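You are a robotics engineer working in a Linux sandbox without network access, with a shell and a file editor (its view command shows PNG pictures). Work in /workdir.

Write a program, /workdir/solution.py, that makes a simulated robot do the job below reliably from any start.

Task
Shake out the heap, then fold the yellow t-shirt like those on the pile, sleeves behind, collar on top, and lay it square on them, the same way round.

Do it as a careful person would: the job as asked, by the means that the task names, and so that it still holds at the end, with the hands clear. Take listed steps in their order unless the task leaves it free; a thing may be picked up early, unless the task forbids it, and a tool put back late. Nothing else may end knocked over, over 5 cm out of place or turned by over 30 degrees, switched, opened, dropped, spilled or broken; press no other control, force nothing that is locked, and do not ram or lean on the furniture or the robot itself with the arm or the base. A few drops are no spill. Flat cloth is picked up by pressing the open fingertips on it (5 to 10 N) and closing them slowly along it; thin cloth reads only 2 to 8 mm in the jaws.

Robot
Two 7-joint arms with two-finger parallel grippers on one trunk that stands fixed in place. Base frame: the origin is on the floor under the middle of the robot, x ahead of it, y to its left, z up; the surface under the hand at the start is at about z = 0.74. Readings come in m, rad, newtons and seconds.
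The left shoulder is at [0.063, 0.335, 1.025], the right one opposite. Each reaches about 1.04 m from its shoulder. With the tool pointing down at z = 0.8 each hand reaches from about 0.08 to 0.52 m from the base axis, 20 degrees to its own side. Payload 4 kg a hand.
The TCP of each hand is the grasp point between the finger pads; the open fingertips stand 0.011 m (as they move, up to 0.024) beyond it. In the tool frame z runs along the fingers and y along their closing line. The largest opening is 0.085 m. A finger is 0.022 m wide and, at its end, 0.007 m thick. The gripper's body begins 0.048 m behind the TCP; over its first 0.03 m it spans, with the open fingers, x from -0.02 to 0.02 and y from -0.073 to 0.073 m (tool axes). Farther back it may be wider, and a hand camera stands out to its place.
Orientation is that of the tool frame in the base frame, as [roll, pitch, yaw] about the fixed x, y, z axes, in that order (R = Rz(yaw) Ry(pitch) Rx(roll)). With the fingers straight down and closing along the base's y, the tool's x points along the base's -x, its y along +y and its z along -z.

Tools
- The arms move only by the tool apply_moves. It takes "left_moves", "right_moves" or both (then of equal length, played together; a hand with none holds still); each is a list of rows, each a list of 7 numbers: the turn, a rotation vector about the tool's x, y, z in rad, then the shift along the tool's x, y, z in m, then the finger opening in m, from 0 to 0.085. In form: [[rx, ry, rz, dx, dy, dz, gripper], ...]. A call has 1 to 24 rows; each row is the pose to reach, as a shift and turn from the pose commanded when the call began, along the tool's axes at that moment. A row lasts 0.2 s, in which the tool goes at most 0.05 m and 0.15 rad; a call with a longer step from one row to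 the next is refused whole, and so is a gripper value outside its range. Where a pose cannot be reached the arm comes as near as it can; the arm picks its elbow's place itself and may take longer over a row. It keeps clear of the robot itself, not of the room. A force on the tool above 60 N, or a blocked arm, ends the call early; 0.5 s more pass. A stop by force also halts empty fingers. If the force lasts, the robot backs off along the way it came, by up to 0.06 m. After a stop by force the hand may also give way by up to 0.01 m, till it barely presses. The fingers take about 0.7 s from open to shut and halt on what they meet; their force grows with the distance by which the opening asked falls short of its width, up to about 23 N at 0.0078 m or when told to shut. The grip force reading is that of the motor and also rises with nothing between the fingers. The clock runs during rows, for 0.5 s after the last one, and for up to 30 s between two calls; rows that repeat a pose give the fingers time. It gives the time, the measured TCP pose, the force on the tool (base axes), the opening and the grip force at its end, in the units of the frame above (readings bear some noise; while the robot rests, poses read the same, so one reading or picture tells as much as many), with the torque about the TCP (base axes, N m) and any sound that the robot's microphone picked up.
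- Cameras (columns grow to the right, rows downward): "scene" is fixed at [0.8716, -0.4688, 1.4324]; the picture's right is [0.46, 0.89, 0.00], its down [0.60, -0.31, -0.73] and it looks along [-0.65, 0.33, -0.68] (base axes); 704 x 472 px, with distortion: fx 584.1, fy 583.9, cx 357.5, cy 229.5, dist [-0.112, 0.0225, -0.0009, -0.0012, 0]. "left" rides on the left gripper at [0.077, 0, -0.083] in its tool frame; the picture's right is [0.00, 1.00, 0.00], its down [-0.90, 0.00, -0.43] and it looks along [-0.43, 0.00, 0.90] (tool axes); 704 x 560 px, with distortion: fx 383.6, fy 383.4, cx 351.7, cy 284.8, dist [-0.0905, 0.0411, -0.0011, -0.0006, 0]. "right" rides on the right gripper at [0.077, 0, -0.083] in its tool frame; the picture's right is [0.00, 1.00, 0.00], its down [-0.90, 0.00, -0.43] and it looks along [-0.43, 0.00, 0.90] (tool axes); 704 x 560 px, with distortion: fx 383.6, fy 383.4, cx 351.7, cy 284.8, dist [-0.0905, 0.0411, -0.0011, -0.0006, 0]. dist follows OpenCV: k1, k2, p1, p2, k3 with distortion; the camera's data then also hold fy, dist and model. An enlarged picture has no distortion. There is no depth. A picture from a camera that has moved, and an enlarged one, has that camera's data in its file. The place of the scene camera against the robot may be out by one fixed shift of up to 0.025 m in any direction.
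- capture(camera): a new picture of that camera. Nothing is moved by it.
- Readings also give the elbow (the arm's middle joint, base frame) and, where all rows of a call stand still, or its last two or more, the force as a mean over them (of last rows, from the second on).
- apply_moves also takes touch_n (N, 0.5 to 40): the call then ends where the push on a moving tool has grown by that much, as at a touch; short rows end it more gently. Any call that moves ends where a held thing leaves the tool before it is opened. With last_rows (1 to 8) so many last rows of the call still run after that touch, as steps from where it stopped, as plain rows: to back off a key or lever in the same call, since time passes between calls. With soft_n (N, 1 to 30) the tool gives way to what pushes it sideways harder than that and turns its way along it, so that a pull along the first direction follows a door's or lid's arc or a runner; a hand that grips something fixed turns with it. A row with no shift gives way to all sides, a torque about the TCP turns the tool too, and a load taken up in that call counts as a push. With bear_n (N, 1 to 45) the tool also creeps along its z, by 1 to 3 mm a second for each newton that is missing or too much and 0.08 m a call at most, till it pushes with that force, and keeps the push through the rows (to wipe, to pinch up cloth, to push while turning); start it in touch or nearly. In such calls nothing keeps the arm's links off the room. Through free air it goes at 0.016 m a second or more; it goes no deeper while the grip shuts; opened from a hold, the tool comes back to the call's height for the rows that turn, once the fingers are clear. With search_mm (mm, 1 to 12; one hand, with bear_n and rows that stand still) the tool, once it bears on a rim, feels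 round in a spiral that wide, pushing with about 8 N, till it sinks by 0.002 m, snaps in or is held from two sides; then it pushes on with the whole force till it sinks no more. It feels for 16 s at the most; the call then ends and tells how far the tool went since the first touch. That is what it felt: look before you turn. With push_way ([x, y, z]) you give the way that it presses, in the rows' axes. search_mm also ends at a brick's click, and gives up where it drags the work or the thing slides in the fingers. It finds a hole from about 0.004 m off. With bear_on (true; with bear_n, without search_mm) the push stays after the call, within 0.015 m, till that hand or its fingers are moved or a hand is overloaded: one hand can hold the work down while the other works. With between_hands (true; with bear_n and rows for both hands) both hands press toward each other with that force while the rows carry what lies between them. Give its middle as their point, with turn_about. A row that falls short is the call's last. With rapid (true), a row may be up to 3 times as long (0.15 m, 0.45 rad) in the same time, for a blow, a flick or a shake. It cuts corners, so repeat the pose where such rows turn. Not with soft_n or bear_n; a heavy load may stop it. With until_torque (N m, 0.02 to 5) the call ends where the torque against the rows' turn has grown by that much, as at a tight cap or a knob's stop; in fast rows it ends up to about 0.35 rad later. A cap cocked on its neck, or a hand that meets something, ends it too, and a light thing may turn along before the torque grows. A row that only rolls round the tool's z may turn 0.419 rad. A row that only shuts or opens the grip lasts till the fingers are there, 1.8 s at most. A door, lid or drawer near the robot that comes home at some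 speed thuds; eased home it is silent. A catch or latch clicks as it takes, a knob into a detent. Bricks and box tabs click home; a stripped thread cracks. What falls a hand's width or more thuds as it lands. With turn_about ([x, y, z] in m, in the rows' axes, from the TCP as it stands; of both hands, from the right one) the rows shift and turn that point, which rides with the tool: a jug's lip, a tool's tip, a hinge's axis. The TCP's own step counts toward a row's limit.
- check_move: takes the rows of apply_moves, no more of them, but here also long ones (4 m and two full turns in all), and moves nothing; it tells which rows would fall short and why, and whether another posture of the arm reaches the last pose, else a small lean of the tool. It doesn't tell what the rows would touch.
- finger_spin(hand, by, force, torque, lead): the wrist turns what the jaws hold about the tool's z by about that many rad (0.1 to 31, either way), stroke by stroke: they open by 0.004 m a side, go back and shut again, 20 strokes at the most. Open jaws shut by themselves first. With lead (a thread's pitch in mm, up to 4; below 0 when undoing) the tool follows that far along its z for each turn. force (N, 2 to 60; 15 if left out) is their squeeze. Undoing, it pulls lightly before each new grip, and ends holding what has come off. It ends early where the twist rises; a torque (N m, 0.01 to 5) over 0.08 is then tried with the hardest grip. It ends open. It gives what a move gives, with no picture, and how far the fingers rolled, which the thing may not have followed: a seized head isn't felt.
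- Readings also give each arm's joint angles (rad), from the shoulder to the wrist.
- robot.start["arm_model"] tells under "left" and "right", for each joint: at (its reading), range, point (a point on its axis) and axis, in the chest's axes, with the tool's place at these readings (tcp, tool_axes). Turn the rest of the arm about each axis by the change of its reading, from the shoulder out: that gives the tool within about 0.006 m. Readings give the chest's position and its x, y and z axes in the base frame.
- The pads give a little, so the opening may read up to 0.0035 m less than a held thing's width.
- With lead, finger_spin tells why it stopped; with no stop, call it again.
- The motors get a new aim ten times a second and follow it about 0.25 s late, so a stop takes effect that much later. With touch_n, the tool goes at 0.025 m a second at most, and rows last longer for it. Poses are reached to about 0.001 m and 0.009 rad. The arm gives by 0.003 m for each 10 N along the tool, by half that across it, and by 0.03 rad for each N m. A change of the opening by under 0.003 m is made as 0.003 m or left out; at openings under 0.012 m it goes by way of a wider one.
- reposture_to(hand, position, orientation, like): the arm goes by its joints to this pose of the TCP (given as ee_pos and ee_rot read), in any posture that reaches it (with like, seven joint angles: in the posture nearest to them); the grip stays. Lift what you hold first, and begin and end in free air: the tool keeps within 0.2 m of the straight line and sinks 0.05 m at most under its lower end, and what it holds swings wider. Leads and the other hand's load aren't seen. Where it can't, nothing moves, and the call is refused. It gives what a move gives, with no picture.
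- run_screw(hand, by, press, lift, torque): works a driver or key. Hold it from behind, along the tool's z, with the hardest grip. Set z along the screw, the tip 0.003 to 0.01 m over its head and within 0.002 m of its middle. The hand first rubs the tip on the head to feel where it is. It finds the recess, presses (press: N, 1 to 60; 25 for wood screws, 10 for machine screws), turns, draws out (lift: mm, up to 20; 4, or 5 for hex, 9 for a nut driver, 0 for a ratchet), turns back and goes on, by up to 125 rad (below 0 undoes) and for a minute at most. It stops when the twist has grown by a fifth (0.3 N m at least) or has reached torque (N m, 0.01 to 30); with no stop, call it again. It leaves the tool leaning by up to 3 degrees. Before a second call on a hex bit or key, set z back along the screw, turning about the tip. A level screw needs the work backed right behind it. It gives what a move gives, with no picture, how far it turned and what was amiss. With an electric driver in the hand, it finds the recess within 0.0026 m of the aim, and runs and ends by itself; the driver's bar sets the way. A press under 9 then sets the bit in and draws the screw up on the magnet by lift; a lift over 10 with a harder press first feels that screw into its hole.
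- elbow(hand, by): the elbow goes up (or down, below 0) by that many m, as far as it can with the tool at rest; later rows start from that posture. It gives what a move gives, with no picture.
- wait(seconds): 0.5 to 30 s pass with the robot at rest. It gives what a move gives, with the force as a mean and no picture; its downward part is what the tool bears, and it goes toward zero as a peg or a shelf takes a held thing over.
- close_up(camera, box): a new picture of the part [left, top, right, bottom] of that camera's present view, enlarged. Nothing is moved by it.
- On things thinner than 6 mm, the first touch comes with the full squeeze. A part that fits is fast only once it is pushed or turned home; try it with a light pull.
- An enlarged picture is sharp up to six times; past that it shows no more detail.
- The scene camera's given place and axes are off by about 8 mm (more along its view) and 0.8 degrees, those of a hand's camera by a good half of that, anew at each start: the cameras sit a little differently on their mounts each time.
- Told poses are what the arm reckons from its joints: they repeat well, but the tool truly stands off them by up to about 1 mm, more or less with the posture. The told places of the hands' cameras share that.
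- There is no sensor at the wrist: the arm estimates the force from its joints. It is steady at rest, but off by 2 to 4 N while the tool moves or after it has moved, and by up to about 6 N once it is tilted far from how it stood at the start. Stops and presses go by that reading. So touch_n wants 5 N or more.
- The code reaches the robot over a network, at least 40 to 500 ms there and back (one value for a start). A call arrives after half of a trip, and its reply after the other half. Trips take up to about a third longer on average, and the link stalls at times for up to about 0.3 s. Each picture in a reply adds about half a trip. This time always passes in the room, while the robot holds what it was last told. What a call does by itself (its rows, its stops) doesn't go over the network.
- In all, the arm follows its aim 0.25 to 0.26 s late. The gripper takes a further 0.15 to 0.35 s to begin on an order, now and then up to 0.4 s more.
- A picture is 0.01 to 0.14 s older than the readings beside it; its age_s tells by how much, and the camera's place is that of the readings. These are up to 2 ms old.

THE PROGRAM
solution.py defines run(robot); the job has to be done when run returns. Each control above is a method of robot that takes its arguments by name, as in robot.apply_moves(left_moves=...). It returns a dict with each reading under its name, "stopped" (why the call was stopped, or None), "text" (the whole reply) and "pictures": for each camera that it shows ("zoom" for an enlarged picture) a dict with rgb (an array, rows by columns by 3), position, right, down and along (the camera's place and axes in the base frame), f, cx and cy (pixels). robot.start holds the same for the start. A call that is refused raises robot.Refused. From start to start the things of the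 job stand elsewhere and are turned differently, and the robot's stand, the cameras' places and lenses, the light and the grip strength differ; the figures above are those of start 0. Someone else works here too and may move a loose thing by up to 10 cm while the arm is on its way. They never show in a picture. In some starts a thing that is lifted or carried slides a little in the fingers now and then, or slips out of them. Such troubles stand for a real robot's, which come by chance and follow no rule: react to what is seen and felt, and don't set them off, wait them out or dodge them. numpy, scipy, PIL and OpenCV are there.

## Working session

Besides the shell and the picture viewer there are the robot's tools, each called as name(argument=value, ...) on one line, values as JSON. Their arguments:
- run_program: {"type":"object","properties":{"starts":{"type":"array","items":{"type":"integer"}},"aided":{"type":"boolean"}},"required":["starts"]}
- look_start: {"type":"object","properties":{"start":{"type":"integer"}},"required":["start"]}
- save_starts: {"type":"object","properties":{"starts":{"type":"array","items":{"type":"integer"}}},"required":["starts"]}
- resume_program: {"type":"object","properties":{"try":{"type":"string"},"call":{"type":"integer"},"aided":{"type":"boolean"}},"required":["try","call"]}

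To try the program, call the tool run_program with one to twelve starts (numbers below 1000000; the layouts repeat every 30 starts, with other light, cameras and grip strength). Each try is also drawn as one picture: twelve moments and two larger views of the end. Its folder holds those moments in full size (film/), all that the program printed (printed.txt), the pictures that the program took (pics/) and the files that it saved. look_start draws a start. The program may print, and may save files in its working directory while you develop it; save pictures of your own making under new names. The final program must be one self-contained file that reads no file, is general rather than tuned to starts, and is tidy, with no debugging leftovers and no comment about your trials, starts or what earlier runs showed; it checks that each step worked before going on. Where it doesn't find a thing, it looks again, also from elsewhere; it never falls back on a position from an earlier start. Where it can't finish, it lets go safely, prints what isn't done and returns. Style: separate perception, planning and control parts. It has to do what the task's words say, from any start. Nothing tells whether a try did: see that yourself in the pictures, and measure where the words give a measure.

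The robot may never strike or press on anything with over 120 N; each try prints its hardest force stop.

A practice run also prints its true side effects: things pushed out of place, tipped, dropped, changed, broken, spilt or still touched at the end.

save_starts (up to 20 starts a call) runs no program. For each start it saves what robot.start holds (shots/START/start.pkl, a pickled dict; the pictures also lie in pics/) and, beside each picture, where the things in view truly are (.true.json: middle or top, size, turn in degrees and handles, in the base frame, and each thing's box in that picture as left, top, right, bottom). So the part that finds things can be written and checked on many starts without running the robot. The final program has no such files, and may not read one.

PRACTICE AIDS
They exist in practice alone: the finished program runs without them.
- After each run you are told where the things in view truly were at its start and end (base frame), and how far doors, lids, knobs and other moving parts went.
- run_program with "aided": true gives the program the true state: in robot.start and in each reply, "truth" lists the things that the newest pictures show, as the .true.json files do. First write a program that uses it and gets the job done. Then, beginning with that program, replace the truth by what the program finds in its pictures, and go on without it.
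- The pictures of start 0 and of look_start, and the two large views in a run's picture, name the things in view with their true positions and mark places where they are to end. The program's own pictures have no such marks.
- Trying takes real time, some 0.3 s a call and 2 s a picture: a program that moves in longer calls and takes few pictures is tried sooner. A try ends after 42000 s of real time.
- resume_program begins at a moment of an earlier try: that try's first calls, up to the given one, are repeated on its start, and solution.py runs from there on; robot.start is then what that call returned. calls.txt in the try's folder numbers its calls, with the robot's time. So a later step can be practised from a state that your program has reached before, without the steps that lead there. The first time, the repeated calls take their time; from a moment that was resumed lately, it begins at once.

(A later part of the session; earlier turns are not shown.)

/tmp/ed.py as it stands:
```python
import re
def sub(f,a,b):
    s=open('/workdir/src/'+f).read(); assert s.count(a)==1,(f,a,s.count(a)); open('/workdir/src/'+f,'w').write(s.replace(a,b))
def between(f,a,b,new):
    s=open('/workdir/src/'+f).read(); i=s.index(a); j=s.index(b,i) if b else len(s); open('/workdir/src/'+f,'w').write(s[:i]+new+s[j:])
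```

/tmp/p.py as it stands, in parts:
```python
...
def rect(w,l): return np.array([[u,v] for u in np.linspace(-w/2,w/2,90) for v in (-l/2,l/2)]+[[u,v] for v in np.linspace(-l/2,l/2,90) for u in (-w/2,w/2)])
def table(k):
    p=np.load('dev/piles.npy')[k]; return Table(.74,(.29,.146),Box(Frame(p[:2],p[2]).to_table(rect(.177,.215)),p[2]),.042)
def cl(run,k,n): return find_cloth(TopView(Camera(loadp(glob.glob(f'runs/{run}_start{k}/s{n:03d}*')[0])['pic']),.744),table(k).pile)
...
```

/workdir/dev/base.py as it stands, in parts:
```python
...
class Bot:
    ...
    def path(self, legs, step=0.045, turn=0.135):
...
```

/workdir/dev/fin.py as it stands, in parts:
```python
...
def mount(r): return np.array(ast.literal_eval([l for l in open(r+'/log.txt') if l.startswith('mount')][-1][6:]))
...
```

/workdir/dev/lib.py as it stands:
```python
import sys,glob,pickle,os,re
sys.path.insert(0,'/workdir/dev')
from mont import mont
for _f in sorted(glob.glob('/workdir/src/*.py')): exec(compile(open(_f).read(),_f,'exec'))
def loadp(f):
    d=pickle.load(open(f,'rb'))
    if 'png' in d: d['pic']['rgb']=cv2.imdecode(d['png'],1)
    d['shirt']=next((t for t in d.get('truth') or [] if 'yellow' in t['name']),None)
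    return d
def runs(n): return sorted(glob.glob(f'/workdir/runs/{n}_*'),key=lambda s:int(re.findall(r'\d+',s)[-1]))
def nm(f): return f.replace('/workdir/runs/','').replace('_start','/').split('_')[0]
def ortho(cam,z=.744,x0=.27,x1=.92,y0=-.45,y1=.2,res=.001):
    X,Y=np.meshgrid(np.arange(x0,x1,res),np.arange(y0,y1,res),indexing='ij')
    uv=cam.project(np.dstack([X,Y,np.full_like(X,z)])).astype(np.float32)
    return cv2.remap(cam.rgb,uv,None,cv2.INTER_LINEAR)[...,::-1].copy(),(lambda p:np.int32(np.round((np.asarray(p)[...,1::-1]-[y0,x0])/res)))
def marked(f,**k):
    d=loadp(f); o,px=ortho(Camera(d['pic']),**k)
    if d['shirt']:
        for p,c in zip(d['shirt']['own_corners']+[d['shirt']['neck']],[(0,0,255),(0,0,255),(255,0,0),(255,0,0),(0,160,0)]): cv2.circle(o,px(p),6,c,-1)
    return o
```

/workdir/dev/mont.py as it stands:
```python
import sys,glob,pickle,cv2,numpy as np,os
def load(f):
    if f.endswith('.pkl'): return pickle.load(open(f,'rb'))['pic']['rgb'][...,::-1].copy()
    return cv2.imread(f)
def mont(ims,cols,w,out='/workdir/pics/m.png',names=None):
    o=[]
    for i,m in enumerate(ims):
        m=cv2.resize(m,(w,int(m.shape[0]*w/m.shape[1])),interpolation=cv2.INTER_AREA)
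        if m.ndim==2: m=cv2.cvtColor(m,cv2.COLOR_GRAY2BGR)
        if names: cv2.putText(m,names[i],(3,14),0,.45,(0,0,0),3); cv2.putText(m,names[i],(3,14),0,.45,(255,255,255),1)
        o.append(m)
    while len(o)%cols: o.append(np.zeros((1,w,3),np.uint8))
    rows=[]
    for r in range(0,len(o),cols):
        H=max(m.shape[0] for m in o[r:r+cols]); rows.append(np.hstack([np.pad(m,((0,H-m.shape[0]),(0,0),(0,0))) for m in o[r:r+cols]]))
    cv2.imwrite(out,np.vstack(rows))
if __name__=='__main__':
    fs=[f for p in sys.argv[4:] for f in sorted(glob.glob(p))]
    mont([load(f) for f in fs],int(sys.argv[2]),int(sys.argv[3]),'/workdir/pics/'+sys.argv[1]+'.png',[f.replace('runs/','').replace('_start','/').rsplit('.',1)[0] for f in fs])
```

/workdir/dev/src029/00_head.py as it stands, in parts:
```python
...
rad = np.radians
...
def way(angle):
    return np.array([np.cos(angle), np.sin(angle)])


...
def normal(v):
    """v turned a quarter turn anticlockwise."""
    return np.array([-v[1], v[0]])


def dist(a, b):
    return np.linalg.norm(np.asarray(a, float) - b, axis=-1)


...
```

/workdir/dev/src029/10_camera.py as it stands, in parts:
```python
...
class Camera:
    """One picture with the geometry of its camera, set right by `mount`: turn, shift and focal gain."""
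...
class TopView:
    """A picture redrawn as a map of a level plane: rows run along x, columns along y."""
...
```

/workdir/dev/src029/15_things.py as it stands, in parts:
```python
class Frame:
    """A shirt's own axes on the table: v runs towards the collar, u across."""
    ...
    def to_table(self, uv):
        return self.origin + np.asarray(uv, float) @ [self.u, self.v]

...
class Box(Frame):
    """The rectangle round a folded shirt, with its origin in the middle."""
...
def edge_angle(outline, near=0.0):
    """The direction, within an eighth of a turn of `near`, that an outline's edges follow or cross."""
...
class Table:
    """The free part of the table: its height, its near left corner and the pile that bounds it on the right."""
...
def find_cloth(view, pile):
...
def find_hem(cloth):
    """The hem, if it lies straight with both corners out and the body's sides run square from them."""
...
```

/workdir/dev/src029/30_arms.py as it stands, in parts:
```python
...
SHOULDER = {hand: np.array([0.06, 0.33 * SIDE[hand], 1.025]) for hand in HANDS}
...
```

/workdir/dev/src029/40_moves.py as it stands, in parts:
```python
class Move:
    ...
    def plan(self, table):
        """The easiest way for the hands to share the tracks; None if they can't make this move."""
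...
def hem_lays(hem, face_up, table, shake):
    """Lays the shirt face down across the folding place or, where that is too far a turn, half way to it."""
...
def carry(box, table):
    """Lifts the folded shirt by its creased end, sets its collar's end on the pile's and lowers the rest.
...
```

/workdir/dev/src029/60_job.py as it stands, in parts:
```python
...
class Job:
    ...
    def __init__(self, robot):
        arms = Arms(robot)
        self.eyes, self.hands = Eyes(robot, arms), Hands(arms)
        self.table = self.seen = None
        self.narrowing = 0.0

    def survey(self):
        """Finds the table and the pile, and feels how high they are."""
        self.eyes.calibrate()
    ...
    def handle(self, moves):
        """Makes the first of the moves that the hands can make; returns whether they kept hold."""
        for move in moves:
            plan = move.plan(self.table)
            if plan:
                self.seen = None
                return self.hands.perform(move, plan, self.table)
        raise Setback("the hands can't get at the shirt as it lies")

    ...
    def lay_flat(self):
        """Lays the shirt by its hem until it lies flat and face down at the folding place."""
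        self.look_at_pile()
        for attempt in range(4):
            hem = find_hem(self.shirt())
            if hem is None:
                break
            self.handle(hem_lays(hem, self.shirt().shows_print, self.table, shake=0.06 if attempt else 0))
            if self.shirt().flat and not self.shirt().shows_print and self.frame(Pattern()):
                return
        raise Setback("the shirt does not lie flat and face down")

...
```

View /workdir/pics/m.png

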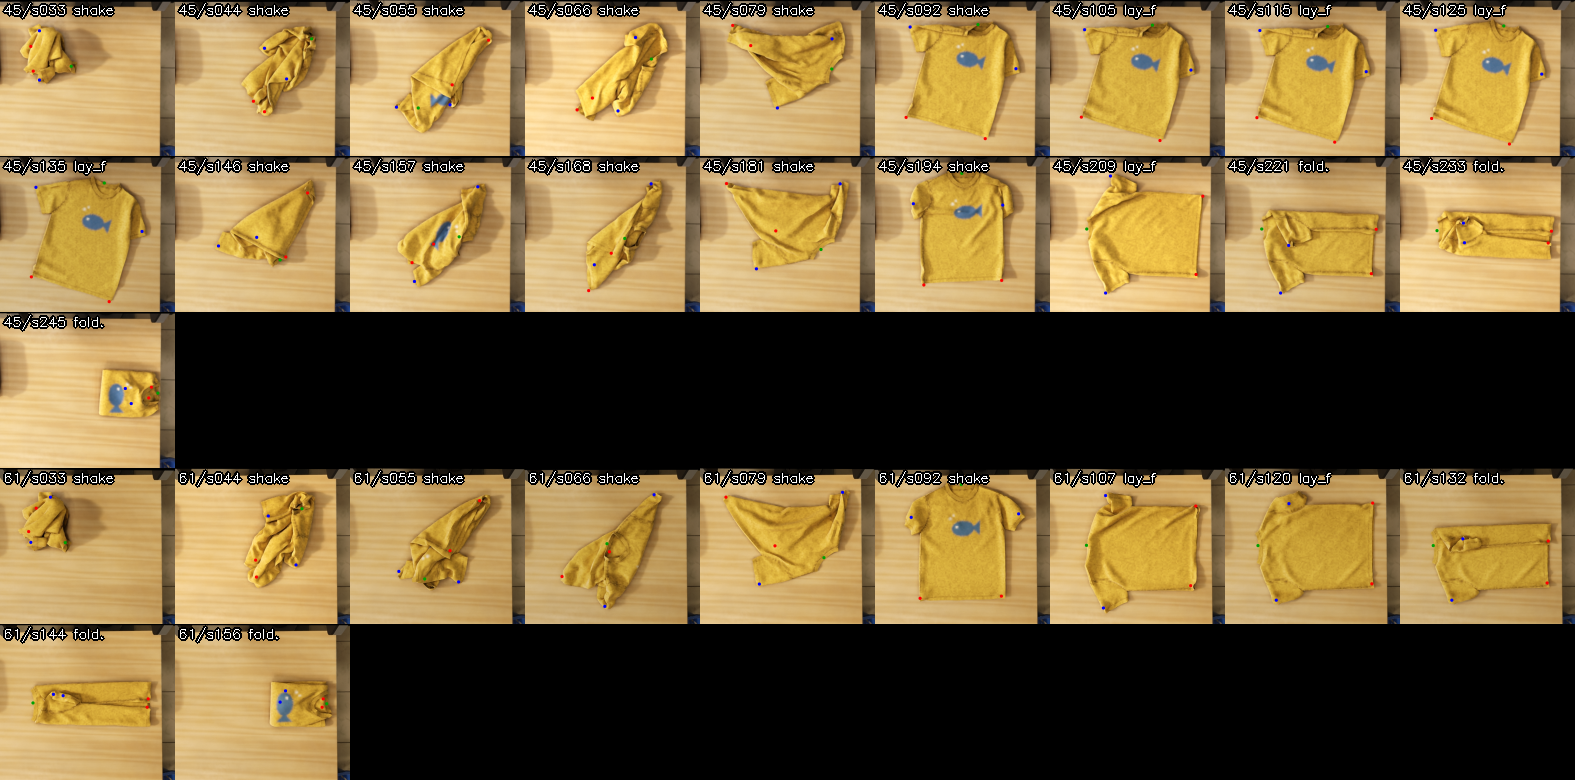

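```bash
cd /workdir && sed -n '/^#95 /,/^#112/p' runs/029_start45/log.txt | cut -c1-220; cat > /tmp/q.py <<'E'
import sys; sys.path.insert(0,'/workdir/dev')
from p import *
from fin import mount
import lib
lib.LOG=lambda *a:None
for r in runs('029')+runs('028'):
    k=int(re.findall(r'\d+',r)[-1]); fs=sorted(glob.glob(r+'/s*pkl')); log=open(r+'/log.txt').read().split('\n')
    for a,b in zip(fs,fs[1:]):
        if 'shake' in a and 'lay' in b or k==45 and 's115' in a:
            T=table(k%30); c=find_cloth(TopView(Camera(loadp(a)['pic'],mount(r)),.744),T.pile); h=find_hem(c)
            if not h: continue
            P=next((P for P in (m.plan(T) for m in hem_lays(h,c.shows_print,T,0)) if P),None)
            n=int(a.split('/s')[-1][:3]); l=next(l for l in log if ' pinch ' in l and 'rows=6' in l and int(l.split()[0][1:])>n)
            print(nm(a),*[(h[0],round(float(dist(q[0,:2],SHOULDER[h][:2])),3),np.degrees([q[0,3:5]@way(P.tracks[h].grip.inward),q[0,3:5]@normal(way(P.tracks[h].grip.inward))]).round().tolist()) for h,q in sorted(P.poses.items())],re.findall(r'F\S+ w\S+',l))
E
python3 /tmp/q.py
```

```text
#95 close_up lay_flat t=None real=1174 
pile (array([ 0.4883, -0.55  ]), np.float64(2.6), array([0.1758, 0.2132])) True
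hem 0.0054 0.133
plans [1.2491, 0.0096] [71.3119, 0.5268]
#96 reposture_to travel t=270.7 real=1179 rows= r[0.686, -0.32, 0.854] F0.4 w0.0852 sw3 
#97 reposture_to travel t=279.2 real=1184 rows= l[0.755, -0.021, 0.857] F-0.7 w0.0284 sw1 
#98 apply_moves pinch t=281.0 real=1185 rows=3 l[0.763, -0.025, 0.816] F-1.2 w0.0313 sw1 r[0.696, -0.321, 0.814] F0.3 w0.0308 sw3 
#99 apply_moves pinch t=283.9 real=1193 rows=11 l[0.775, -0.031, 0.769] F3.8 w0.0313 sw2 r[0.709, -0.32, 0.766] F5.1 w0.0308 sw4 
#100 apply_moves pinch t=286.4 real=1215 rows=6 l[0.769, -0.032, 0.768] F3.8 w0.0 sw2 r[0.704, -0.319, 0.766] F5.6 w0.0032 sw3 
#101 apply_moves release t=288.5 real=1229 rows=7 l[0.759, -0.018, 0.853] F-3.0 w0.0281 sw1 r[0.707, -0.32, 0.854] F0.4 w0.0281 sw4 
#102 reposture_to travel t=296.2 real=1233 rows= l[0.48, 0.301, 0.981] F0.1 w0.0281 sw2 
#103 reposture_to travel t=302.5 real=1237 rows= r[0.45, -0.13, 1.3] F-2.4 w0.0281 sw1 
#104 apply_moves stand t=304.0 real=1238 rows=1 r[0.45, -0.13, 1.3] F-0.3 w0.0852 sw1 
#105 close_up lay_flat t=None real=1239 [0.776, [[0.705, -0.334, 0.754], [0.792, -0.042, 0.742], [0.53, 0.073, 0.741], [0.38, -0.322, 0.756]], 0.9, [0.363, -0.07, 0.757]]
hem 0.0086 0.1343
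plans [1.3375, 0.01] [182.0039, 0.9461]
#106 reposture_to travel t=312.0 real=1245 rows= r[0.685, -0.319, 0.853] F1.6 w0.0852 sw3 
#107 reposture_to travel t=319.8 real=1250 rows= l[0.76, -0.02, 0.856] F-1.6 w0.0281 sw3 
#108 apply_moves pinch t=321.6 real=1251 rows=3 l[0.769, -0.025, 0.817] F-1.5 w0.0308 sw3 r[0.695, -0.318, 0.813] F1.2 w0.0304 sw4 
#109 apply_moves pinch t=324.5 real=1260 rows=11 l[0.781, -0.031, 0.769] F1.3 w0.0313 sw4 r[0.709, -0.318, 0.766] F3.5 w0.0304 sw4 
#110 apply_moves pinch t=326.5 real=1281 rows=6 l[0.776, -0.032, 0.767] F2.7 w0.0 sw4 r[0.704, -0.317, 0.766] F6.9 w0.0041 sw4 
#111 apply_moves release t=329.4 real=1299 rows=7 l[0.764, -0.018, 0.853] F-2.6 w0.0281 sw3 r[0.707, -0.318, 0.853] F0.7 w0.0281 sw5 
#112 reposture_to travel t=337.9 real=1305 rows= l[0.48, 0.301, 0.98] F0.2 w0.0281 sw2 
029/32/s070 ('l', 0.751, [-5.0, 11.0]) ('r', 0.658, [6.0, 0.0]) ['F5.5 w0.0032', 'F6.8 w0.0039']
029/40/s081 ('l', 0.744, [-4.0, 11.0]) ('r', 0.661, [6.0, 0.0]) ['F4.9 w0.0033', 'F5.7 w0.0036']
029/42/s081 ('l', 0.712, [1.0, 6.0]) ('r', 0.675, [4.0, 0.0]) ['F4.3 w0.0024', 'F5.4 w0.0024']
029/43/s081 ('l', 0.729, [-1.0, 9.0]) ('r', 0.689, [2.0, 0.0]) ['F6.4 w0.0032', 'F7.1 w0.0038']
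029/45/s092 ('l', 0.789, [-14.0, 13.0]) ('r', 0.634, [6.0, 0.0]) ['F3.8 w0.0', 'F5.6 w0.0032']
029/45/s115 ('l', 0.799, [-17.0, 13.0]) ('r', 0.635, [6.0, 0.0]) ['F2.2 w0.0', 'F5.6 w0.0041']
029/45/s194 ('l', 0.73, [-2.0, 9.0]) ('r', 0.671, [5.0, -0.0]) ['F4.0 w0.0027', 'F7.3 w0.0027']
029/46/s081 ('l', 0.727, [-1.0, 8.0]) ('r', 0.657, [6.0, 0.0]) ['F5.2 w0.0025', 'F3.5 w0.0037']
029/48/s081 ('l', 0.716, [0.0, 7.0]) ('r', 0.675, [5.0, 0.0]) ['F3.0 w0.0021', 'F6.3 w0.0028']
029/49/s092 ('l', 0.728, [-2.0, 8.0]) ('r', 0.665, [6.0, 0.0]) ['F5.6 w0.0024', 'F5.9 w0.0024']
029/61/s092 ('l', 0.736, [-3.0, 10.0]) ('r', 0.681, [3.0, -0.0]) ['F5.9 w0.0018', 'F5.2 w0.0032']
029/66/s081 ('l', 0.732, [-2.0, 9.0]) ('r', 0.66, [6.0, 0.0]) ['F3.9 w0.0024', 'F6.5 w0.0027']
029/71/s081 ('l', 0.714, [1.0, 7.0]) ('r', 0.674, [5.0, 0.0]) ['F4.8 w0.0037', 'F5.6 w0.0022']
029/95/s094 ('l', 0.731, [-2.0, 10.0]) ('r', 0.684, [3.0, -0.0]) ['F4.6 w0.0025', 'F4.5 w0.0036']
028/30/s081 ('l', 0.711, [1.0, 7.0]) ('r', 0.681, [3.0, 0.0]) ['F5.8 w0.0044', 'F6.8 w0.0027']
028/30/s211 ('l', 0.741, [-3.0, 11.0]) ('r', 0.68, [4.0, -0.0]) ['F3.8 w0.0027', 'F5.9 w0.004']
028/31/s093 ('l', 0.737, [-3.0, 9.0]) ('r', 0.664, [6.0, 0.0]) ['F3.8 w0.0016', 'F6.0 w0.0048']
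028/31/s223 ('l', 0.685, [4.0, 3.0]) ('r', 0.607, [6.0, 0.0]) ['F5.6 w0.004', 'F6.4 w0.0036']
028/33/s127 ('l', 0.748, [-4.0, 12.0]) ('r', 0.668, [6.0, 0.0]) ['F4.8 w0.0023', 'F4.0 w0.0044']
028/34/s081 ('l', 0.72, [-0.0, 8.0]) ('r', 0.672, [5.0, 0.0]) ['F3.7 w0.003', 'F4.1 w0.0019']
028/34/s210 ('l', 0.75, [-6.0, 11.0]) ('r', 0.639, [6.0, 0.0]) ['F4.9 w0.0015', 'F5.6 w0.0034']
028/35/s057 ('l', 0.694, [3.0, 3.0]) ('r', 0.634, [6.0, 0.0]) ['F4.2 w0.0045', 'F5.5 w0.0036']
028/35/s176 ('l', 0.751, [-6.0, 11.0]) ('r', 0.655, [6.0, 0.0]) ['F5.9 w0.0033', 'F5.6 w0.0036']Traceback (most recent call last):
  File "/tmp/q.py", line 13, in <module>
    n=int(a.split('/s')[-1][:3]); l=next(l for l in log if ' pinch ' in l and 'rows=6' in l and int(l.split()[0][1:])>n)
                                    ~~~~^^^^^^^^^^^^^^^^^^^^^^^^^^^^^^^^^^^^^^^^^^^^^^^^^^^^^^^^^^^^^^^^^^^^^^^^^^^^^^^^
StopIteration
```

```bash
cd /workdir && cat > /tmp/e.py <<'E'
import sys; sys.path.insert(0,'/workdir/dev')
from ed import *
sub('60_job.py','''            if hem is None:
                break
''','''            if hem is None or self.hands.misses > 1:
                break
''')
sub('60_job.py','''        for move in moves:
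            plan = move.plan(self.table)
            if plan:
                self.seen = None
''','''        self.seen = None
        for move in moves:
            plan = move.plan(self.table)
            if plan:
''')
E
python3 /tmp/e.py; cat > /tmp/q.py <<'E'
import sys; sys.path.insert(0,'/workdir/dev')
from p import *
import lib
got=[]
lib.LOG=lambda *a:got.append(a)
c=find_cloth(TopView(Camera(loadp('runs/029_start71/s138_right_stack.pkl')['pic']),.752),table(11).pile); B=Box(c.outline,edge_angle(c.outline,rad(88)))
def t(x,y,a):
    T=Table(.74,(.29,.146),Box(Frame([x,y],rad(a)).to_table(rect(.177,.215)),rad(a)),.0375); got.clear(); P=carry(B,T).plan(T)
    print(x,y,a,'lead',round(got[0][3],3),'short',round(got[0][4],3),got[1][2].round(3),P and np.degrees(dist(P.poses['left'][:,3:5],0)).round().astype(int).tolist())
for p in np.load('dev/piles.npy')[[1,7,8,9,17]]: t(*p[:2].round(3),round(np.degrees(p[2])))
for x,y in ((.55,-.62),(.5,-.62),(.45,-.62),(.55,-.59),(.45,-.52)):
  for a in (-30,-15,0,15,30): t(x,y,a)
E
python3 /tmp/q.py; grep -h -A9 ^carry runs/028_start3[789]/log.txt | grep -e carry -e follow | cut -c1-250
```

```text
0.503 -0.609 2 lead 0.174 short 0.0 [0.247 0.002] [22, 45, 57, 69, 77, 71, 61, 52, 48]
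0.498 -0.611 28 lead 0.174 short 0.0 [0.92  0.064] [22, 37, 48, 52, 58, 60, 62, 60, 54]
0.534 -0.605 -9 lead 0.159 short 0.0 [2.781 0.113] [22, 45, 56, 66, 87, 84, 73, 57, 46]
0.533 -0.588 -23 lead 0.148 short -0.006 [2.884 0.113] [22, 46, 56, 66, 87, 84, 73, 58, 41]
0.488 -0.612 -23 lead 0.15 short -0.004 [2.603 0.107] [22, 45, 55, 66, 87, 84, 72, 58, 42]
0.55 -0.62 -30 lead 0.096 short -0.058 [3.125 0.116] [22, 44, 54, 66, 87, 84, 73, 57, 41]
0.55 -0.62 -15 lead 0.115 short -0.039 [2.525 0.107] [22, 45, 55, 66, 87, 84, 72, 57, 44]
0.55 -0.62 0 lead 0.148 short -0.006 [2.986 0.114] [22, 44, 56, 65, 87, 84, 75, 60, 52]
0.55 -0.62 15 lead 0.174 short 0.0 [2.003 0.101] [22, 44, 56, 66, 83, 78, 74, 67, 56]
0.55 -0.62 30 lead 0.174 short 0.0 [5.807 0.203] None
0.5 -0.62 -30 lead 0.123 short -0.031 [2.702 0.107] [22, 45, 55, 66, 87, 84, 71, 58, 41]
0.5 -0.62 -15 lead 0.15 short -0.004 [2.606 0.109] [22, 45, 56, 66, 87, 84, 73, 57, 45]
0.5 -0.62 0 lead 0.174 short 0.0 [0.277 0.002] [22, 44, 55, 66, 84, 78, 66, 52, 49]
0.5 -0.62 15 lead 0.174 short 0.0 [0.401 0.035] [22, 40, 51, 56, 67, 64, 59, 57, 52]
0.5 -0.62 30 lead 0.174 short 0.0 [2.243 0.109] [22, 38, 48, 53, 59, 61, 64, 65, 56]
0.45 -0.62 -30 lead 0.15 short -0.004 [2.601 0.105] [22, 45, 55, 66, 87, 84, 72, 58, 41]
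0.45 -0.62 -15 lead 0.174 short 0.0 [0.417 0.037] [22, 44, 55, 65, 84, 80, 69, 54, 41]
0.45 -0.62 0 lead 0.174 short 0.0 [0.202 0.001] [22, 41, 51, 57, 69, 65, 57, 52, 45]
0.45 -0.62 15 lead 0.174 short 0.0 [0.212 0.001] [22, 38, 49, 54, 61, 58, 57, 55, 49]
0.45 -0.62 30 lead 0.174 short 0.0 [0.688 0.051] [22, 37, 46, 49, 54, 58, 60, 58, 53]
0.55 -0.59 -30 lead 0.123 short -0.031 [2.531 0.102] [22, 45, 55, 65, 86, 84, 72, 58, 41]
0.55 -0.59 -15 lead 0.15 short -0.004 [2.844 0.113] [22, 45, 56, 66, 87, 84, 72, 58, 44]
0.55 -0.59 0 lead 0.174 short 0.0 [0.298 0.013] [22, 44, 55, 64, 84, 79, 65, 52, 47]
0.55 -0.59 15 lead 0.174 short 0.0 [0.255 0.007] [22, 40, 51, 56, 67, 64, 59, 56, 50]
0.55 -0.59 30 lead 0.174 short 0.0 [1.165 0.073] [22, 38, 49, 53, 59, 60, 61, 60, 54]
0.45 -0.52 -30 lead 0.174 short 0.0 [0.244 0.001] [22, 40, 46, 50, 66, 63, 60, 49, 36]
0.45 -0.52 -15 lead 0.174 short 0.0 [0.166 0.001] [22, 40, 49, 53, 62, 58, 54, 45, 34]
0.45 -0.52 0 lead 0.174 short 0.0 [0.136 0.002] [22, 38, 46, 49, 53, 50, 47, 40, 31]
0.45 -0.52 15 lead 0.174 short 0.0 [0.14  0.001] [22, 36, 43, 44, 46, 47, 46, 40, 30]
0.45 -0.52 30 lead 0.174 short 0.0 [0.177 0.001] [22, 36, 44, 46, 48, 51, 49, 43, 33]
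carry [[0.0684, -0.0835], [-0.0663, -0.0864]] 0.2012 0.1912 0.0 0.9659
#144 apply_moves follow t=391.5 real=1542 rows=24 l[0.529, -0.379, 1.04] F1.2 w0.0051 sw7 r[0.624, -0.501, 1.047] F1.0 w0.0068 sw-6 
#145 apply_moves follow t=393.6 real=1572 rows=3 l[0.546, -0.481, 1.038] F1.1 w0.0051 sw25 r[0.618, -0.624, 1.046] F-0.2 w0.0065 sw-6 
#146 apply_moves follow t=396.5 real=1628 rows=11 l[0.383, -0.574, 0.81] F3.7 w0.0051 sw34 r[0.447, -0.716, 0.812] F2.9 w0.0065 sw-4 
carry [[0.0714, -0.077], [-0.0649, -0.0851]] 0.1942 0.1822 0.0 1.0571
#144 apply_moves follow t=449.3 real=1971 rows=24 l[0.588, -0.422, 1.024] F1.3 w0.004 sw-62 r[0.627, -0.572, 1.038] F0.4 w0.0065 sw-10 
#145 apply_moves follow t=451.9 real=2006 rows=3 l[0.627, -0.529, 1.019] F1.6 w0.004 sw-72 r[0.621, -0.696, 1.035] F1.8 w0.0065 sw-10 
#146 apply_moves follow t=455.7 real=2067 rows=14 l[0.451, -0.509, 0.81] F2.7 w0.004 sw-98 r[0.438, -0.664, 0.811] F3.7 w0.0065 sw-3 
carry [[0.0677, -0.0816], [-0.0632, -0.0868]] 0.1986 0.168 0.0 1.072
#146 apply_moves follow t=405.1 real=1716 rows=24 l[0.567, -0.388, 1.028] F-1.0 w0.0053 sw-50 r[0.595, -0.525, 1.044] F3.1 w0.0066 sw-13 
#147 apply_moves follow t=407.0 real=1744 rows=4 l[0.619, -0.535, 1.021] F0.0 w0.0053 sw-65 r[0.58, -0.687, 1.04] F1.7 w0.0066 sw-17 
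#148 apply_moves follow t=410.5 real=1804 rows=14 l[0.474, -0.477, 0.811] F4.3 w0.0049 sw-93 r[0.42, -0.614, 0.812] F5.6 w0.0066 sw-6 
carry [[0.0664, -0.0741], [-0.0595, -0.081]] 0.1893 0.158 -0.0017 1.0722
#268 apply_moves follow t=765.4 real=3592 rows=24 l[0.578, -0.425, 1.018] F-0.1 w0.0059 sw-54 r[0.591, -0.564, 1.034] F2.5 w0.0063 sw-15 
#269 apply_moves follow t=766.9 real=3614 rows=3 l[0.614, -0.536, 1.013] F0.0 w0.0059 sw-62 r[0.581, -0.685, 1.032] F2.0 w0.0063 sw-17 
#270 apply_moves follow t=770.5 real=3666 rows=14 l[0.476, -0.482, 0.812] F3.6 w0.0053 sw-89 r[0.428, -0.616, 0.812] F5.2 w0.0063 sw-6 
```

```bash
cd /workdir && ls && wc -l src/*.py && cat src/00_head.py src/10_camera.py src/15_things.py
```

```text
__pycache__
dev
pics
runs
shots
solution.py
src
start0
   51 src/00_head.py
  115 src/10_camera.py
  206 src/15_things.py
  183 src/30_arms.py
  175 src/40_moves.py
   98 src/50_motion.py
  166 src/55_hands.py
  159 src/60_job.py
 1153 total
"""Shakes out a heaped t-shirt, folds it like those on the pile and lays it square on them.

Perception redraws the right hand's pictures as maps of the table and finds the pile and the shirt in them.
Planning chooses where to pinch the cloth, the way it is to go and poses that both arms can reach.
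Control moves the arms and runs the steps, each of which is checked by feel and by a new look.
"""

import contextlib
import itertools
from functools import partial

import cv2
import numpy as np
from scipy.optimize import least_squares
from scipy.spatial import cKDTree
from scipy.spatial.transform import Rotation

HANDS = ("left", "right")
SIDE = {"left": 1.0, "right": -1.0}
OPEN = 0.085
rad = np.radians


def unit(v):
    v = np.asarray(v, float)
    return v / (np.linalg.norm(v, axis=-1, keepdims=True) + 1e-12)


def way(angle):
    return np.array([np.cos(angle), np.sin(angle)])


def angle_of(v):
    return np.arctan2(v[..., 1], v[..., 0])


def wrap(angle):
    return (angle + np.pi) % (2 * np.pi) - np.pi


def normal(v):
    """v turned a quarter turn anticlockwise."""
    return np.array([-v[1], v[0]])


def dist(a, b):
    return np.linalg.norm(np.asarray(a, float) - b, axis=-1)


def turn_between(a, b, axis):
    return np.arctan2((np.cross(a, b) * axis).sum(-1), (a * b).sum(-1))


# ---------------------------------------------------------------- perception


class Camera:
    """One picture with the geometry of its camera, set right by `mount`: turn, shift and focal gain."""

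    def __init__(self, pic, mount=np.zeros(7)):
        told = np.column_stack([pic["right"], pic["down"], pic["along"]])
        self.rgb = np.asarray(pic["rgb"])
        self.place = pic["position"] + told @ mount[3:6]
        self.axes = told @ Rotation.from_rotvec(mount[:3]).as_matrix()
        self.focal = np.array([pic["f"], pic.get("fy", pic["f"])]) * (1 + mount[6])
        self.centre = np.array([pic["cx"], pic["cy"]], float)
        self.lens = np.asarray(pic.get("dist", np.zeros(5)), float)

    def project(self, points):
        q = (np.asarray(points, float) - self.place) @ self.axes
        x, y = np.moveaxis(q[..., :2] / np.maximum(q[..., 2:], 1e-3), -1, 0)
        k1, k2, p1, p2, k3 = self.lens
        r2 = np.minimum(x * x + y * y, 4.0)
        gain = 1 + r2 * (k1 + r2 * (k2 + r2 * k3))
        bent = [x * gain + 2 * p1 * x * y + p2 * (r2 + 2 * x * x),
                y * gain + 2 * p2 * x * y + p1 * (r2 + 2 * y * y)]
        return np.stack(bent, -1) * self.focal + self.centre

    def rays(self, pixels):
        bent = (np.asarray(pixels, float) - self.centre) / self.focal
        flat = cv2.undistortPoints(bent.reshape(-1, 1, 2), np.eye(3), self.lens).reshape(-1, 2)
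        return unit(np.column_stack([flat, np.ones(len(flat))]) @ self.axes.T)


def fit_mount(pictures):
    """How a hand camera sits off its told place, from pictures of one still scene at several poses."""
    sift = cv2.SIFT_create(1500, contrastThreshold=0.012)
    features = [sift.detectAndCompute(cv2.cvtColor(pic["rgb"], cv2.COLOR_RGB2GRAY), None) for pic in pictures]
    spread = np.array([0.008, 0.008, 0.008, 0.005, 0.005, 0.007, 0.005])

    def ray_gaps(mount, first, second, pixels):
        one, two = Camera(pictures[first], mount), Camera(pictures[second], mount)
        a, b, base = one.rays(pixels[:, 0]), two.rays(pixels[:, 1]), unit(two.place - one.place)
        across_a, across_b = np.cross(base, a), np.cross(base, b)
        return one.focal[0] * (across_a * b).sum(1) / np.hypot(dist(across_a, 0), dist(across_b, 0))

    pairs = []
    for first, second in itertools.combinations(range(len(pictures)), 2):
        (spots_a, codes_a), (spots_b, codes_b) = features[first], features[second]
        if min(len(spots_a), len(spots_b)) < 10:
            continue
        pixels = [(spots_a[best.queryIdx].pt, spots_b[best.trainIdx].pt)
                  for best, other in cv2.BFMatcher().knnMatch(codes_a, codes_b, k=2)
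                  if best.distance < 0.75 * other.distance]
        if pixels:
            pairs.append((first, second, np.array(pixels)))

    mount = np.zeros(7)
    for width in (6.0, 2.0, 0.7):
        def residuals(scaled):
            gaps = [ray_gaps(scaled * spread, *pair) / width for pair in pairs]
            return np.concatenate([g / np.sqrt(1 + g * g) for g in gaps] + [scaled])

        mount = least_squares(residuals, mount / spread).x * spread
    return mount


class TopView:
    """A picture redrawn as a map of a level plane: rows run along x, columns along y."""

    ORIGIN = np.array([0.15, -0.90])
    SIZE = np.array([0.95, 1.25])
    CELL = 0.0015

    def __init__(self, camera, z):
        rows, cols = (self.SIZE / self.CELL).astype(int)
        self.xy = self.ORIGIN + self.CELL * np.moveaxis(np.mgrid[:rows, :cols], 0, -1)
        uv = camera.project(np.dstack([self.xy, np.full((rows, cols), z)])).astype(np.float32)
        self.rgb = cv2.remap(camera.rgb, uv, None, cv2.INTER_LINEAR)
        self.seen = ((uv > 1) & (uv < np.array(camera.rgb.shape[1::-1]) - 2)).all(-1)
        red, green, blue = np.moveaxis(np.log(cv2.GaussianBlur(np.float32(self.rgb), (0, 0), 0.8) + 6), -1, 0)
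        lit = self.seen & (green > np.log(35))
        warmth = np.where(lit, red - blue, 0)
        self.blue = warmth < -0.25
        self.yellow = self.yellower_than_wood(green - blue, warmth, red > np.log(255))

    @staticmethod
    def yellower_than_wood(greenness, warmth, glaring):
        """Wood fills most of the view. The cloth is deeper in colour or, where it has a sheen, of another hue."""
        warm = warmth > 0.25
        if not warm.any():
            return warm
        depth, hue = 2 * greenness - warmth, greenness / np.maximum(warmth, 0.25)
        deep = warm & (depth > np.median(depth[warm]) + 0.22)
        beside = cv2.distanceTransform(np.uint8(cv2.blur(np.float32(deep), (7, 7)) < 0.5), cv2.DIST_L2, 3) < 20
        return deep | warm & beside & ~glaring & (hue > np.percentile(hue[warm & ~deep], 90) + 0.06)

    def inside(self, outline):
        cells = np.int32(np.round((outline - self.ORIGIN) / self.CELL))[:, ::-1]
        return cv2.fillPoly(np.zeros(self.seen.shape, np.uint8), [cells.copy()], 1) > 0

    def area(self, mask):
        return mask.sum() * self.CELL ** 2

    def largest(self, mask):
        """Outline, in base x, y, of the largest patch of a mask; None if there is none."""
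        mask = cv2.morphologyEx(np.uint8(mask), cv2.MORPH_OPEN, np.ones((3, 3)))
        mask = cv2.morphologyEx(mask, cv2.MORPH_CLOSE, np.ones((5, 5)))
        outlines, _ = cv2.findContours(mask, cv2.RETR_EXTERNAL, cv2.CHAIN_APPROX_NONE)
        best = max(outlines, key=cv2.contourArea, default=None)
        if best is None or cv2.contourArea(best) * self.CELL ** 2 < 0.004:
            return None
        return self.ORIGIN + self.CELL * best[:, 0, ::-1]

    def shows_whole(self, outline):
        return self.seen[cv2.dilate(np.uint8(self.inside(outline)), np.ones((7, 7))) > 0].all()


class Frame:
    """A shirt's own axes on the table: v runs towards the collar, u across."""

    def __init__(self, origin, angle):
        self.origin = np.asarray(origin, float)
        self.angle = angle
        self.v = way(angle)
        self.u = -normal(self.v)

    def to_table(self, uv):
        return self.origin + np.asarray(uv, float) @ [self.u, self.v]

    def to_own(self, xy):
        return (np.asarray(xy, float) - self.origin) @ np.transpose([self.u, self.v])


class Box(Frame):
    """The rectangle round a folded shirt, with its origin in the middle."""

    def __init__(self, outline, angle):
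        super().__init__((0, 0), angle)
        own = self.to_own(outline)
        self.origin = self.to_table((own.min(0) + own.max(0)) / 2)
        self.size = np.ptp(own, axis=0)
        self.width, self.length = self.size
        self.outline = outline

    def beyond(self, xy):
        """How far points lie outside the rectangle; below zero inside it."""
        return (np.abs(self.to_own(xy)) - self.size / 2).max(-1)


def edge_angle(outline, near=0.0):
    """The direction, within an eighth of a turn of `near`, that an outline's edges follow or cross."""
    chords = angle_of(np.roll(outline, -20, 0) - np.roll(outline, 20, 0))
    angle = np.angle(np.exp(4j * chords).sum()) / 4
    for _ in range(3):
        off = wrap(4 * (chords - angle)) / 4
        angle += np.average(off, weights=np.exp(-(off / rad(8)) ** 2) + 1e-9)
    return near + wrap(4 * (angle - near)) / 4


def find_pile(view):
    """The top shirt of the pile. Its collar is at the end that fills its rectangle less."""
    outline = view.largest(view.blue & (view.xy[..., 1] < 0))
    if outline is None or np.ptp(outline, axis=0).min() < 0.12:
        return None
    boxes = [Box(outline, edge_angle(outline) + k * np.pi / 2) for k in range(4)]

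    def hollow(box):
        u, v = box.to_own(outline).T
        return box.length / 2 - v[(v > 0) & (np.abs(u) < 0.42 * box.width)].mean()

    return max((box for box in boxes if box.length >= box.width), key=hollow)


def find_table_corner(view, inner):
    """x of the table's near edge and y of its left edge: where the wood ends, going out from a point on it."""
    row, col = ((inner - view.ORIGIN) / view.CELL).astype(int)
    brightness = np.log(view.rgb[..., 0] + 6.0)

    def reach(strip):
        drop = np.convolve(np.percentile(strip, 75, axis=1), np.repeat([-0.2, 0.2], 5), "valid")
        first = np.argmax(drop > 0.14)
        return view.CELL * (first + drop[first:first + 10].argmax() + 5)

    return inner + [-reach(brightness[row::-1, col - 100:col + 130]), reach(brightness[row - 100:row + 150, col:].T)]


def find_bare_spot(view, corner):
    """A spot on the near left part of the table that is far from the shirt."""
    free = cv2.distanceTransform(np.uint8(cv2.blur(np.float32(view.yellow), (7, 7)) < 0.5), cv2.DIST_L2, 3)
    free[dist(view.xy, corner + [0.25, -0.25]) > 0.15] = -1
    return view.xy.reshape(-1, 2)[free.argmax()]


class Table:
    """The free part of the table: its height, its near left corner and the pile that bounds it on the right."""

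    def __init__(self, z, corner, pile, pile_height):
        self.z, self.pile, self.pile_height = z, pile, pile_height
        self.near, self.left = corner

    def free_width(self):
        return self.left - self.pile.outline[:, 1].max()

    def level_under(self, points):
        """Height of the one surface, table or pile, that lies under all these points; None at an edge."""
        beyond = self.pile.beyond(points)
        if beyond.max() < -0.04:
            return self.pile_height
        on_table = points[:, 0].min() > self.near and points[:, 1].max() < self.left
        return 0.0 if on_table and beyond.min() > 0.025 else None


class Cloth:
    """The shirt as one view shows it. The print on its chest tells which side is up."""

    def __init__(self, view, outline):
        mask = view.inside(outline)
        self.view, self.outline = view, outline
        self.corners = cv2.approxPolyDP(cv2.convexHull(np.float32(outline)), 0.006, True)[:, 0].astype(float)
        self.spans = sorted(itertools.combinations(self.corners, 2), key=lambda pair: -dist(*pair))
        self.area = view.area(mask)
        self.heaped, self.open, self.flat = self.area < 0.045, self.area > 0.108, self.area > 0.133
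        self.middle = view.xy[mask].mean(0)
        self.shows_print = view.area(mask & view.blue) > 2e-4


def find_cloth(view, pile):
    outline = view.largest(view.yellow)
    if outline is None:
        return None
    patch = view.inside(outline)
    hull = view.inside(cv2.convexHull(np.float32(outline))[:, 0])
    chest_print = cv2.dilate(np.uint8(view.blue & (pile.beyond(view.xy) > 0.03)), np.ones((5, 5))) > 0
    return Cloth(view, view.largest(patch | hull & chest_print))


class Pattern:
    """The outline that the shirt should have at some stage, in its own frame, whose origin is mid-hem."""

    FLAT_SIDE = np.array([(0, 0), (0.162, 0), (0.162, 0.262), (0.205, 0.258), (0.243, 0.342), (0.145, 0.395),
                          (0.055, 0.423), (0.042, 0.434), (0, 0.424)])
    HALF_WIDTH, HALF_SPAN, LENGTH, SHOULDER_LINE = 0.162, 0.243, 0.434, 0.412

    def __init__(self, plus_side=FLAT_SIDE, minus_side=FLAT_SIDE):
        corners = np.vstack([plus_side, np.multiply(minus_side, [-1, 1])[::-1]])
        run = np.r_[0, np.cumsum(dist(corners[1:], corners[:-1]))]
        self.points = np.column_stack([np.interp(np.arange(0, run[-1], 0.004), run, c) for c in corners.T])
        on_sleeve = np.clip((np.abs(self.points) - [0.12, 0.2]).min(1) / 0.05, 0, 1)
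        on_collar = (self.points[:, 1] > 0.39) * (plus_side is self.FLAT_SIDE)
        self.allowed = 0.026 + 0.034 * on_sleeve - 0.01 * on_collar

    @classmethod
    def folded_side(cls, crease):
        return np.vstack([(0, 0), crease, cls.FLAT_SIDE[-3:]])

    def fit(self, outline, angle):
        """The frame, near the given angle, that best lays the pattern on an outline, and the misfit (1: passable)."""
        outline = outline[::2]
        frame = Frame(outline.mean(0) - Frame((0, 0), angle).to_table(self.points.mean(0)), angle)
        on_pattern, on_outline = cKDTree(self.points), cKDTree(outline)
        for softness in np.geomspace(2.0, 0.3, 20):
            placed = frame.to_table(self.points)
            index = np.r_[np.arange(len(placed)), on_pattern.query(frame.to_own(outline))[1]]
            seen = np.vstack([outline[on_outline.query(placed)[1]], outline])
            misfit = dist(placed[index], seen) / self.allowed[index]
            weights = self.allowed[index] ** -2 / (1 + (misfit / softness) ** 2)
            own, seen = self.points[index] @ [1, 1j], seen @ [1, 1j]
            own_middle, seen_middle = np.average(own, weights=weights), np.average(seen, weights=weights)
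            turn = np.angle((weights * (seen - seen_middle) * np.conj(own - own_middle)).sum())
            origin = seen_middle - own_middle * np.exp(1j * turn)
            frame = Frame((origin.real, origin.imag), turn + np.pi / 2)
        return frame, np.percentile(misfit, 99)


class Chord(Frame):
    """The line between two corners of the shirt, with its origin in the middle; v points into the cloth."""

    def __init__(self, first, second, inner):
        across = normal(second - first)
        super().__init__((first + second) / 2, angle_of(across * np.sign(across @ (inner - first))))
        self.width = dist(first, second)


def find_hem(cloth):
    """The hem, if it lies straight with both corners out and the body's sides run square from them."""
    tree = cKDTree(cloth.outline)
    steps = np.linspace(0, 1, 16)[:, None]

    def stray(start, end):
        return np.sqrt(np.mean(tree.query(start + steps * (end - start))[0] ** 2))

    def misfit(hem):
        ends = hem.to_table([[hem.width / 2, 0], [-hem.width / 2, 0]])
        sides = [min(stray(end, end + 0.17 * way(hem.angle + a)) + 0.012 * abs(a) for a in rad(np.arange(-24, 25, 3)))
                 for end in ends]
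        return stray(*ends) + np.mean(sides) + 0.15 * abs(hem.width - 2 * Pattern.HALF_WIDTH)

    hems = [Chord(a, b, cloth.middle) for a, b in cloth.spans if 0.26 < dist(a, b) < 0.37]
    best = min(hems, key=misfit, default=None)
    LOG("hem", best and misfit(best), cloth.area)
    return best if best and cloth.area > 0.075 and misfit(best) < (0.021 if cloth.open else 0.015) else None


def has_pile_size(box, pile, above):
    """The pile's rounded edges make it look smaller than it is, so little is allowed below its size."""
    return np.all((box.size > pile.size - 0.013) & (box.size < pile.size + above))


def is_folded(cloth, box, pile):
    """Whether the shirt lies chest up and fills a rectangle of the pile's size, with room to widen when carried."""
    return cloth.shows_print and cloth.area > 0.86 * box.size.prod() and has_pile_size(box, pile, (0.012, 0.025))


def lies_square(cloth, pile):
    """Whether the shirt's edges and corners follow those of the pile, and the pile is still where it was."""
    ways = way(pile.angle + rad(np.arange(0, 360, 45)))
    overhangs = (cloth.outline @ ways).max(0) - (pile.outline @ ways).max(0)
    astray = cloth.view.area(cloth.view.blue & (np.abs(pile.beyond(cloth.view.xy) - 0.075) < 0.05))
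    LOG("FINAL", overhangs, Box(cloth.outline, pile.angle).size, astray)
    return (np.all(np.abs(overhangs) < 4 * [0.018, 0.025]) and astray < 3e-4
            and has_pile_size(Box(cloth.outline, pile.angle), pile, 0.028))
```

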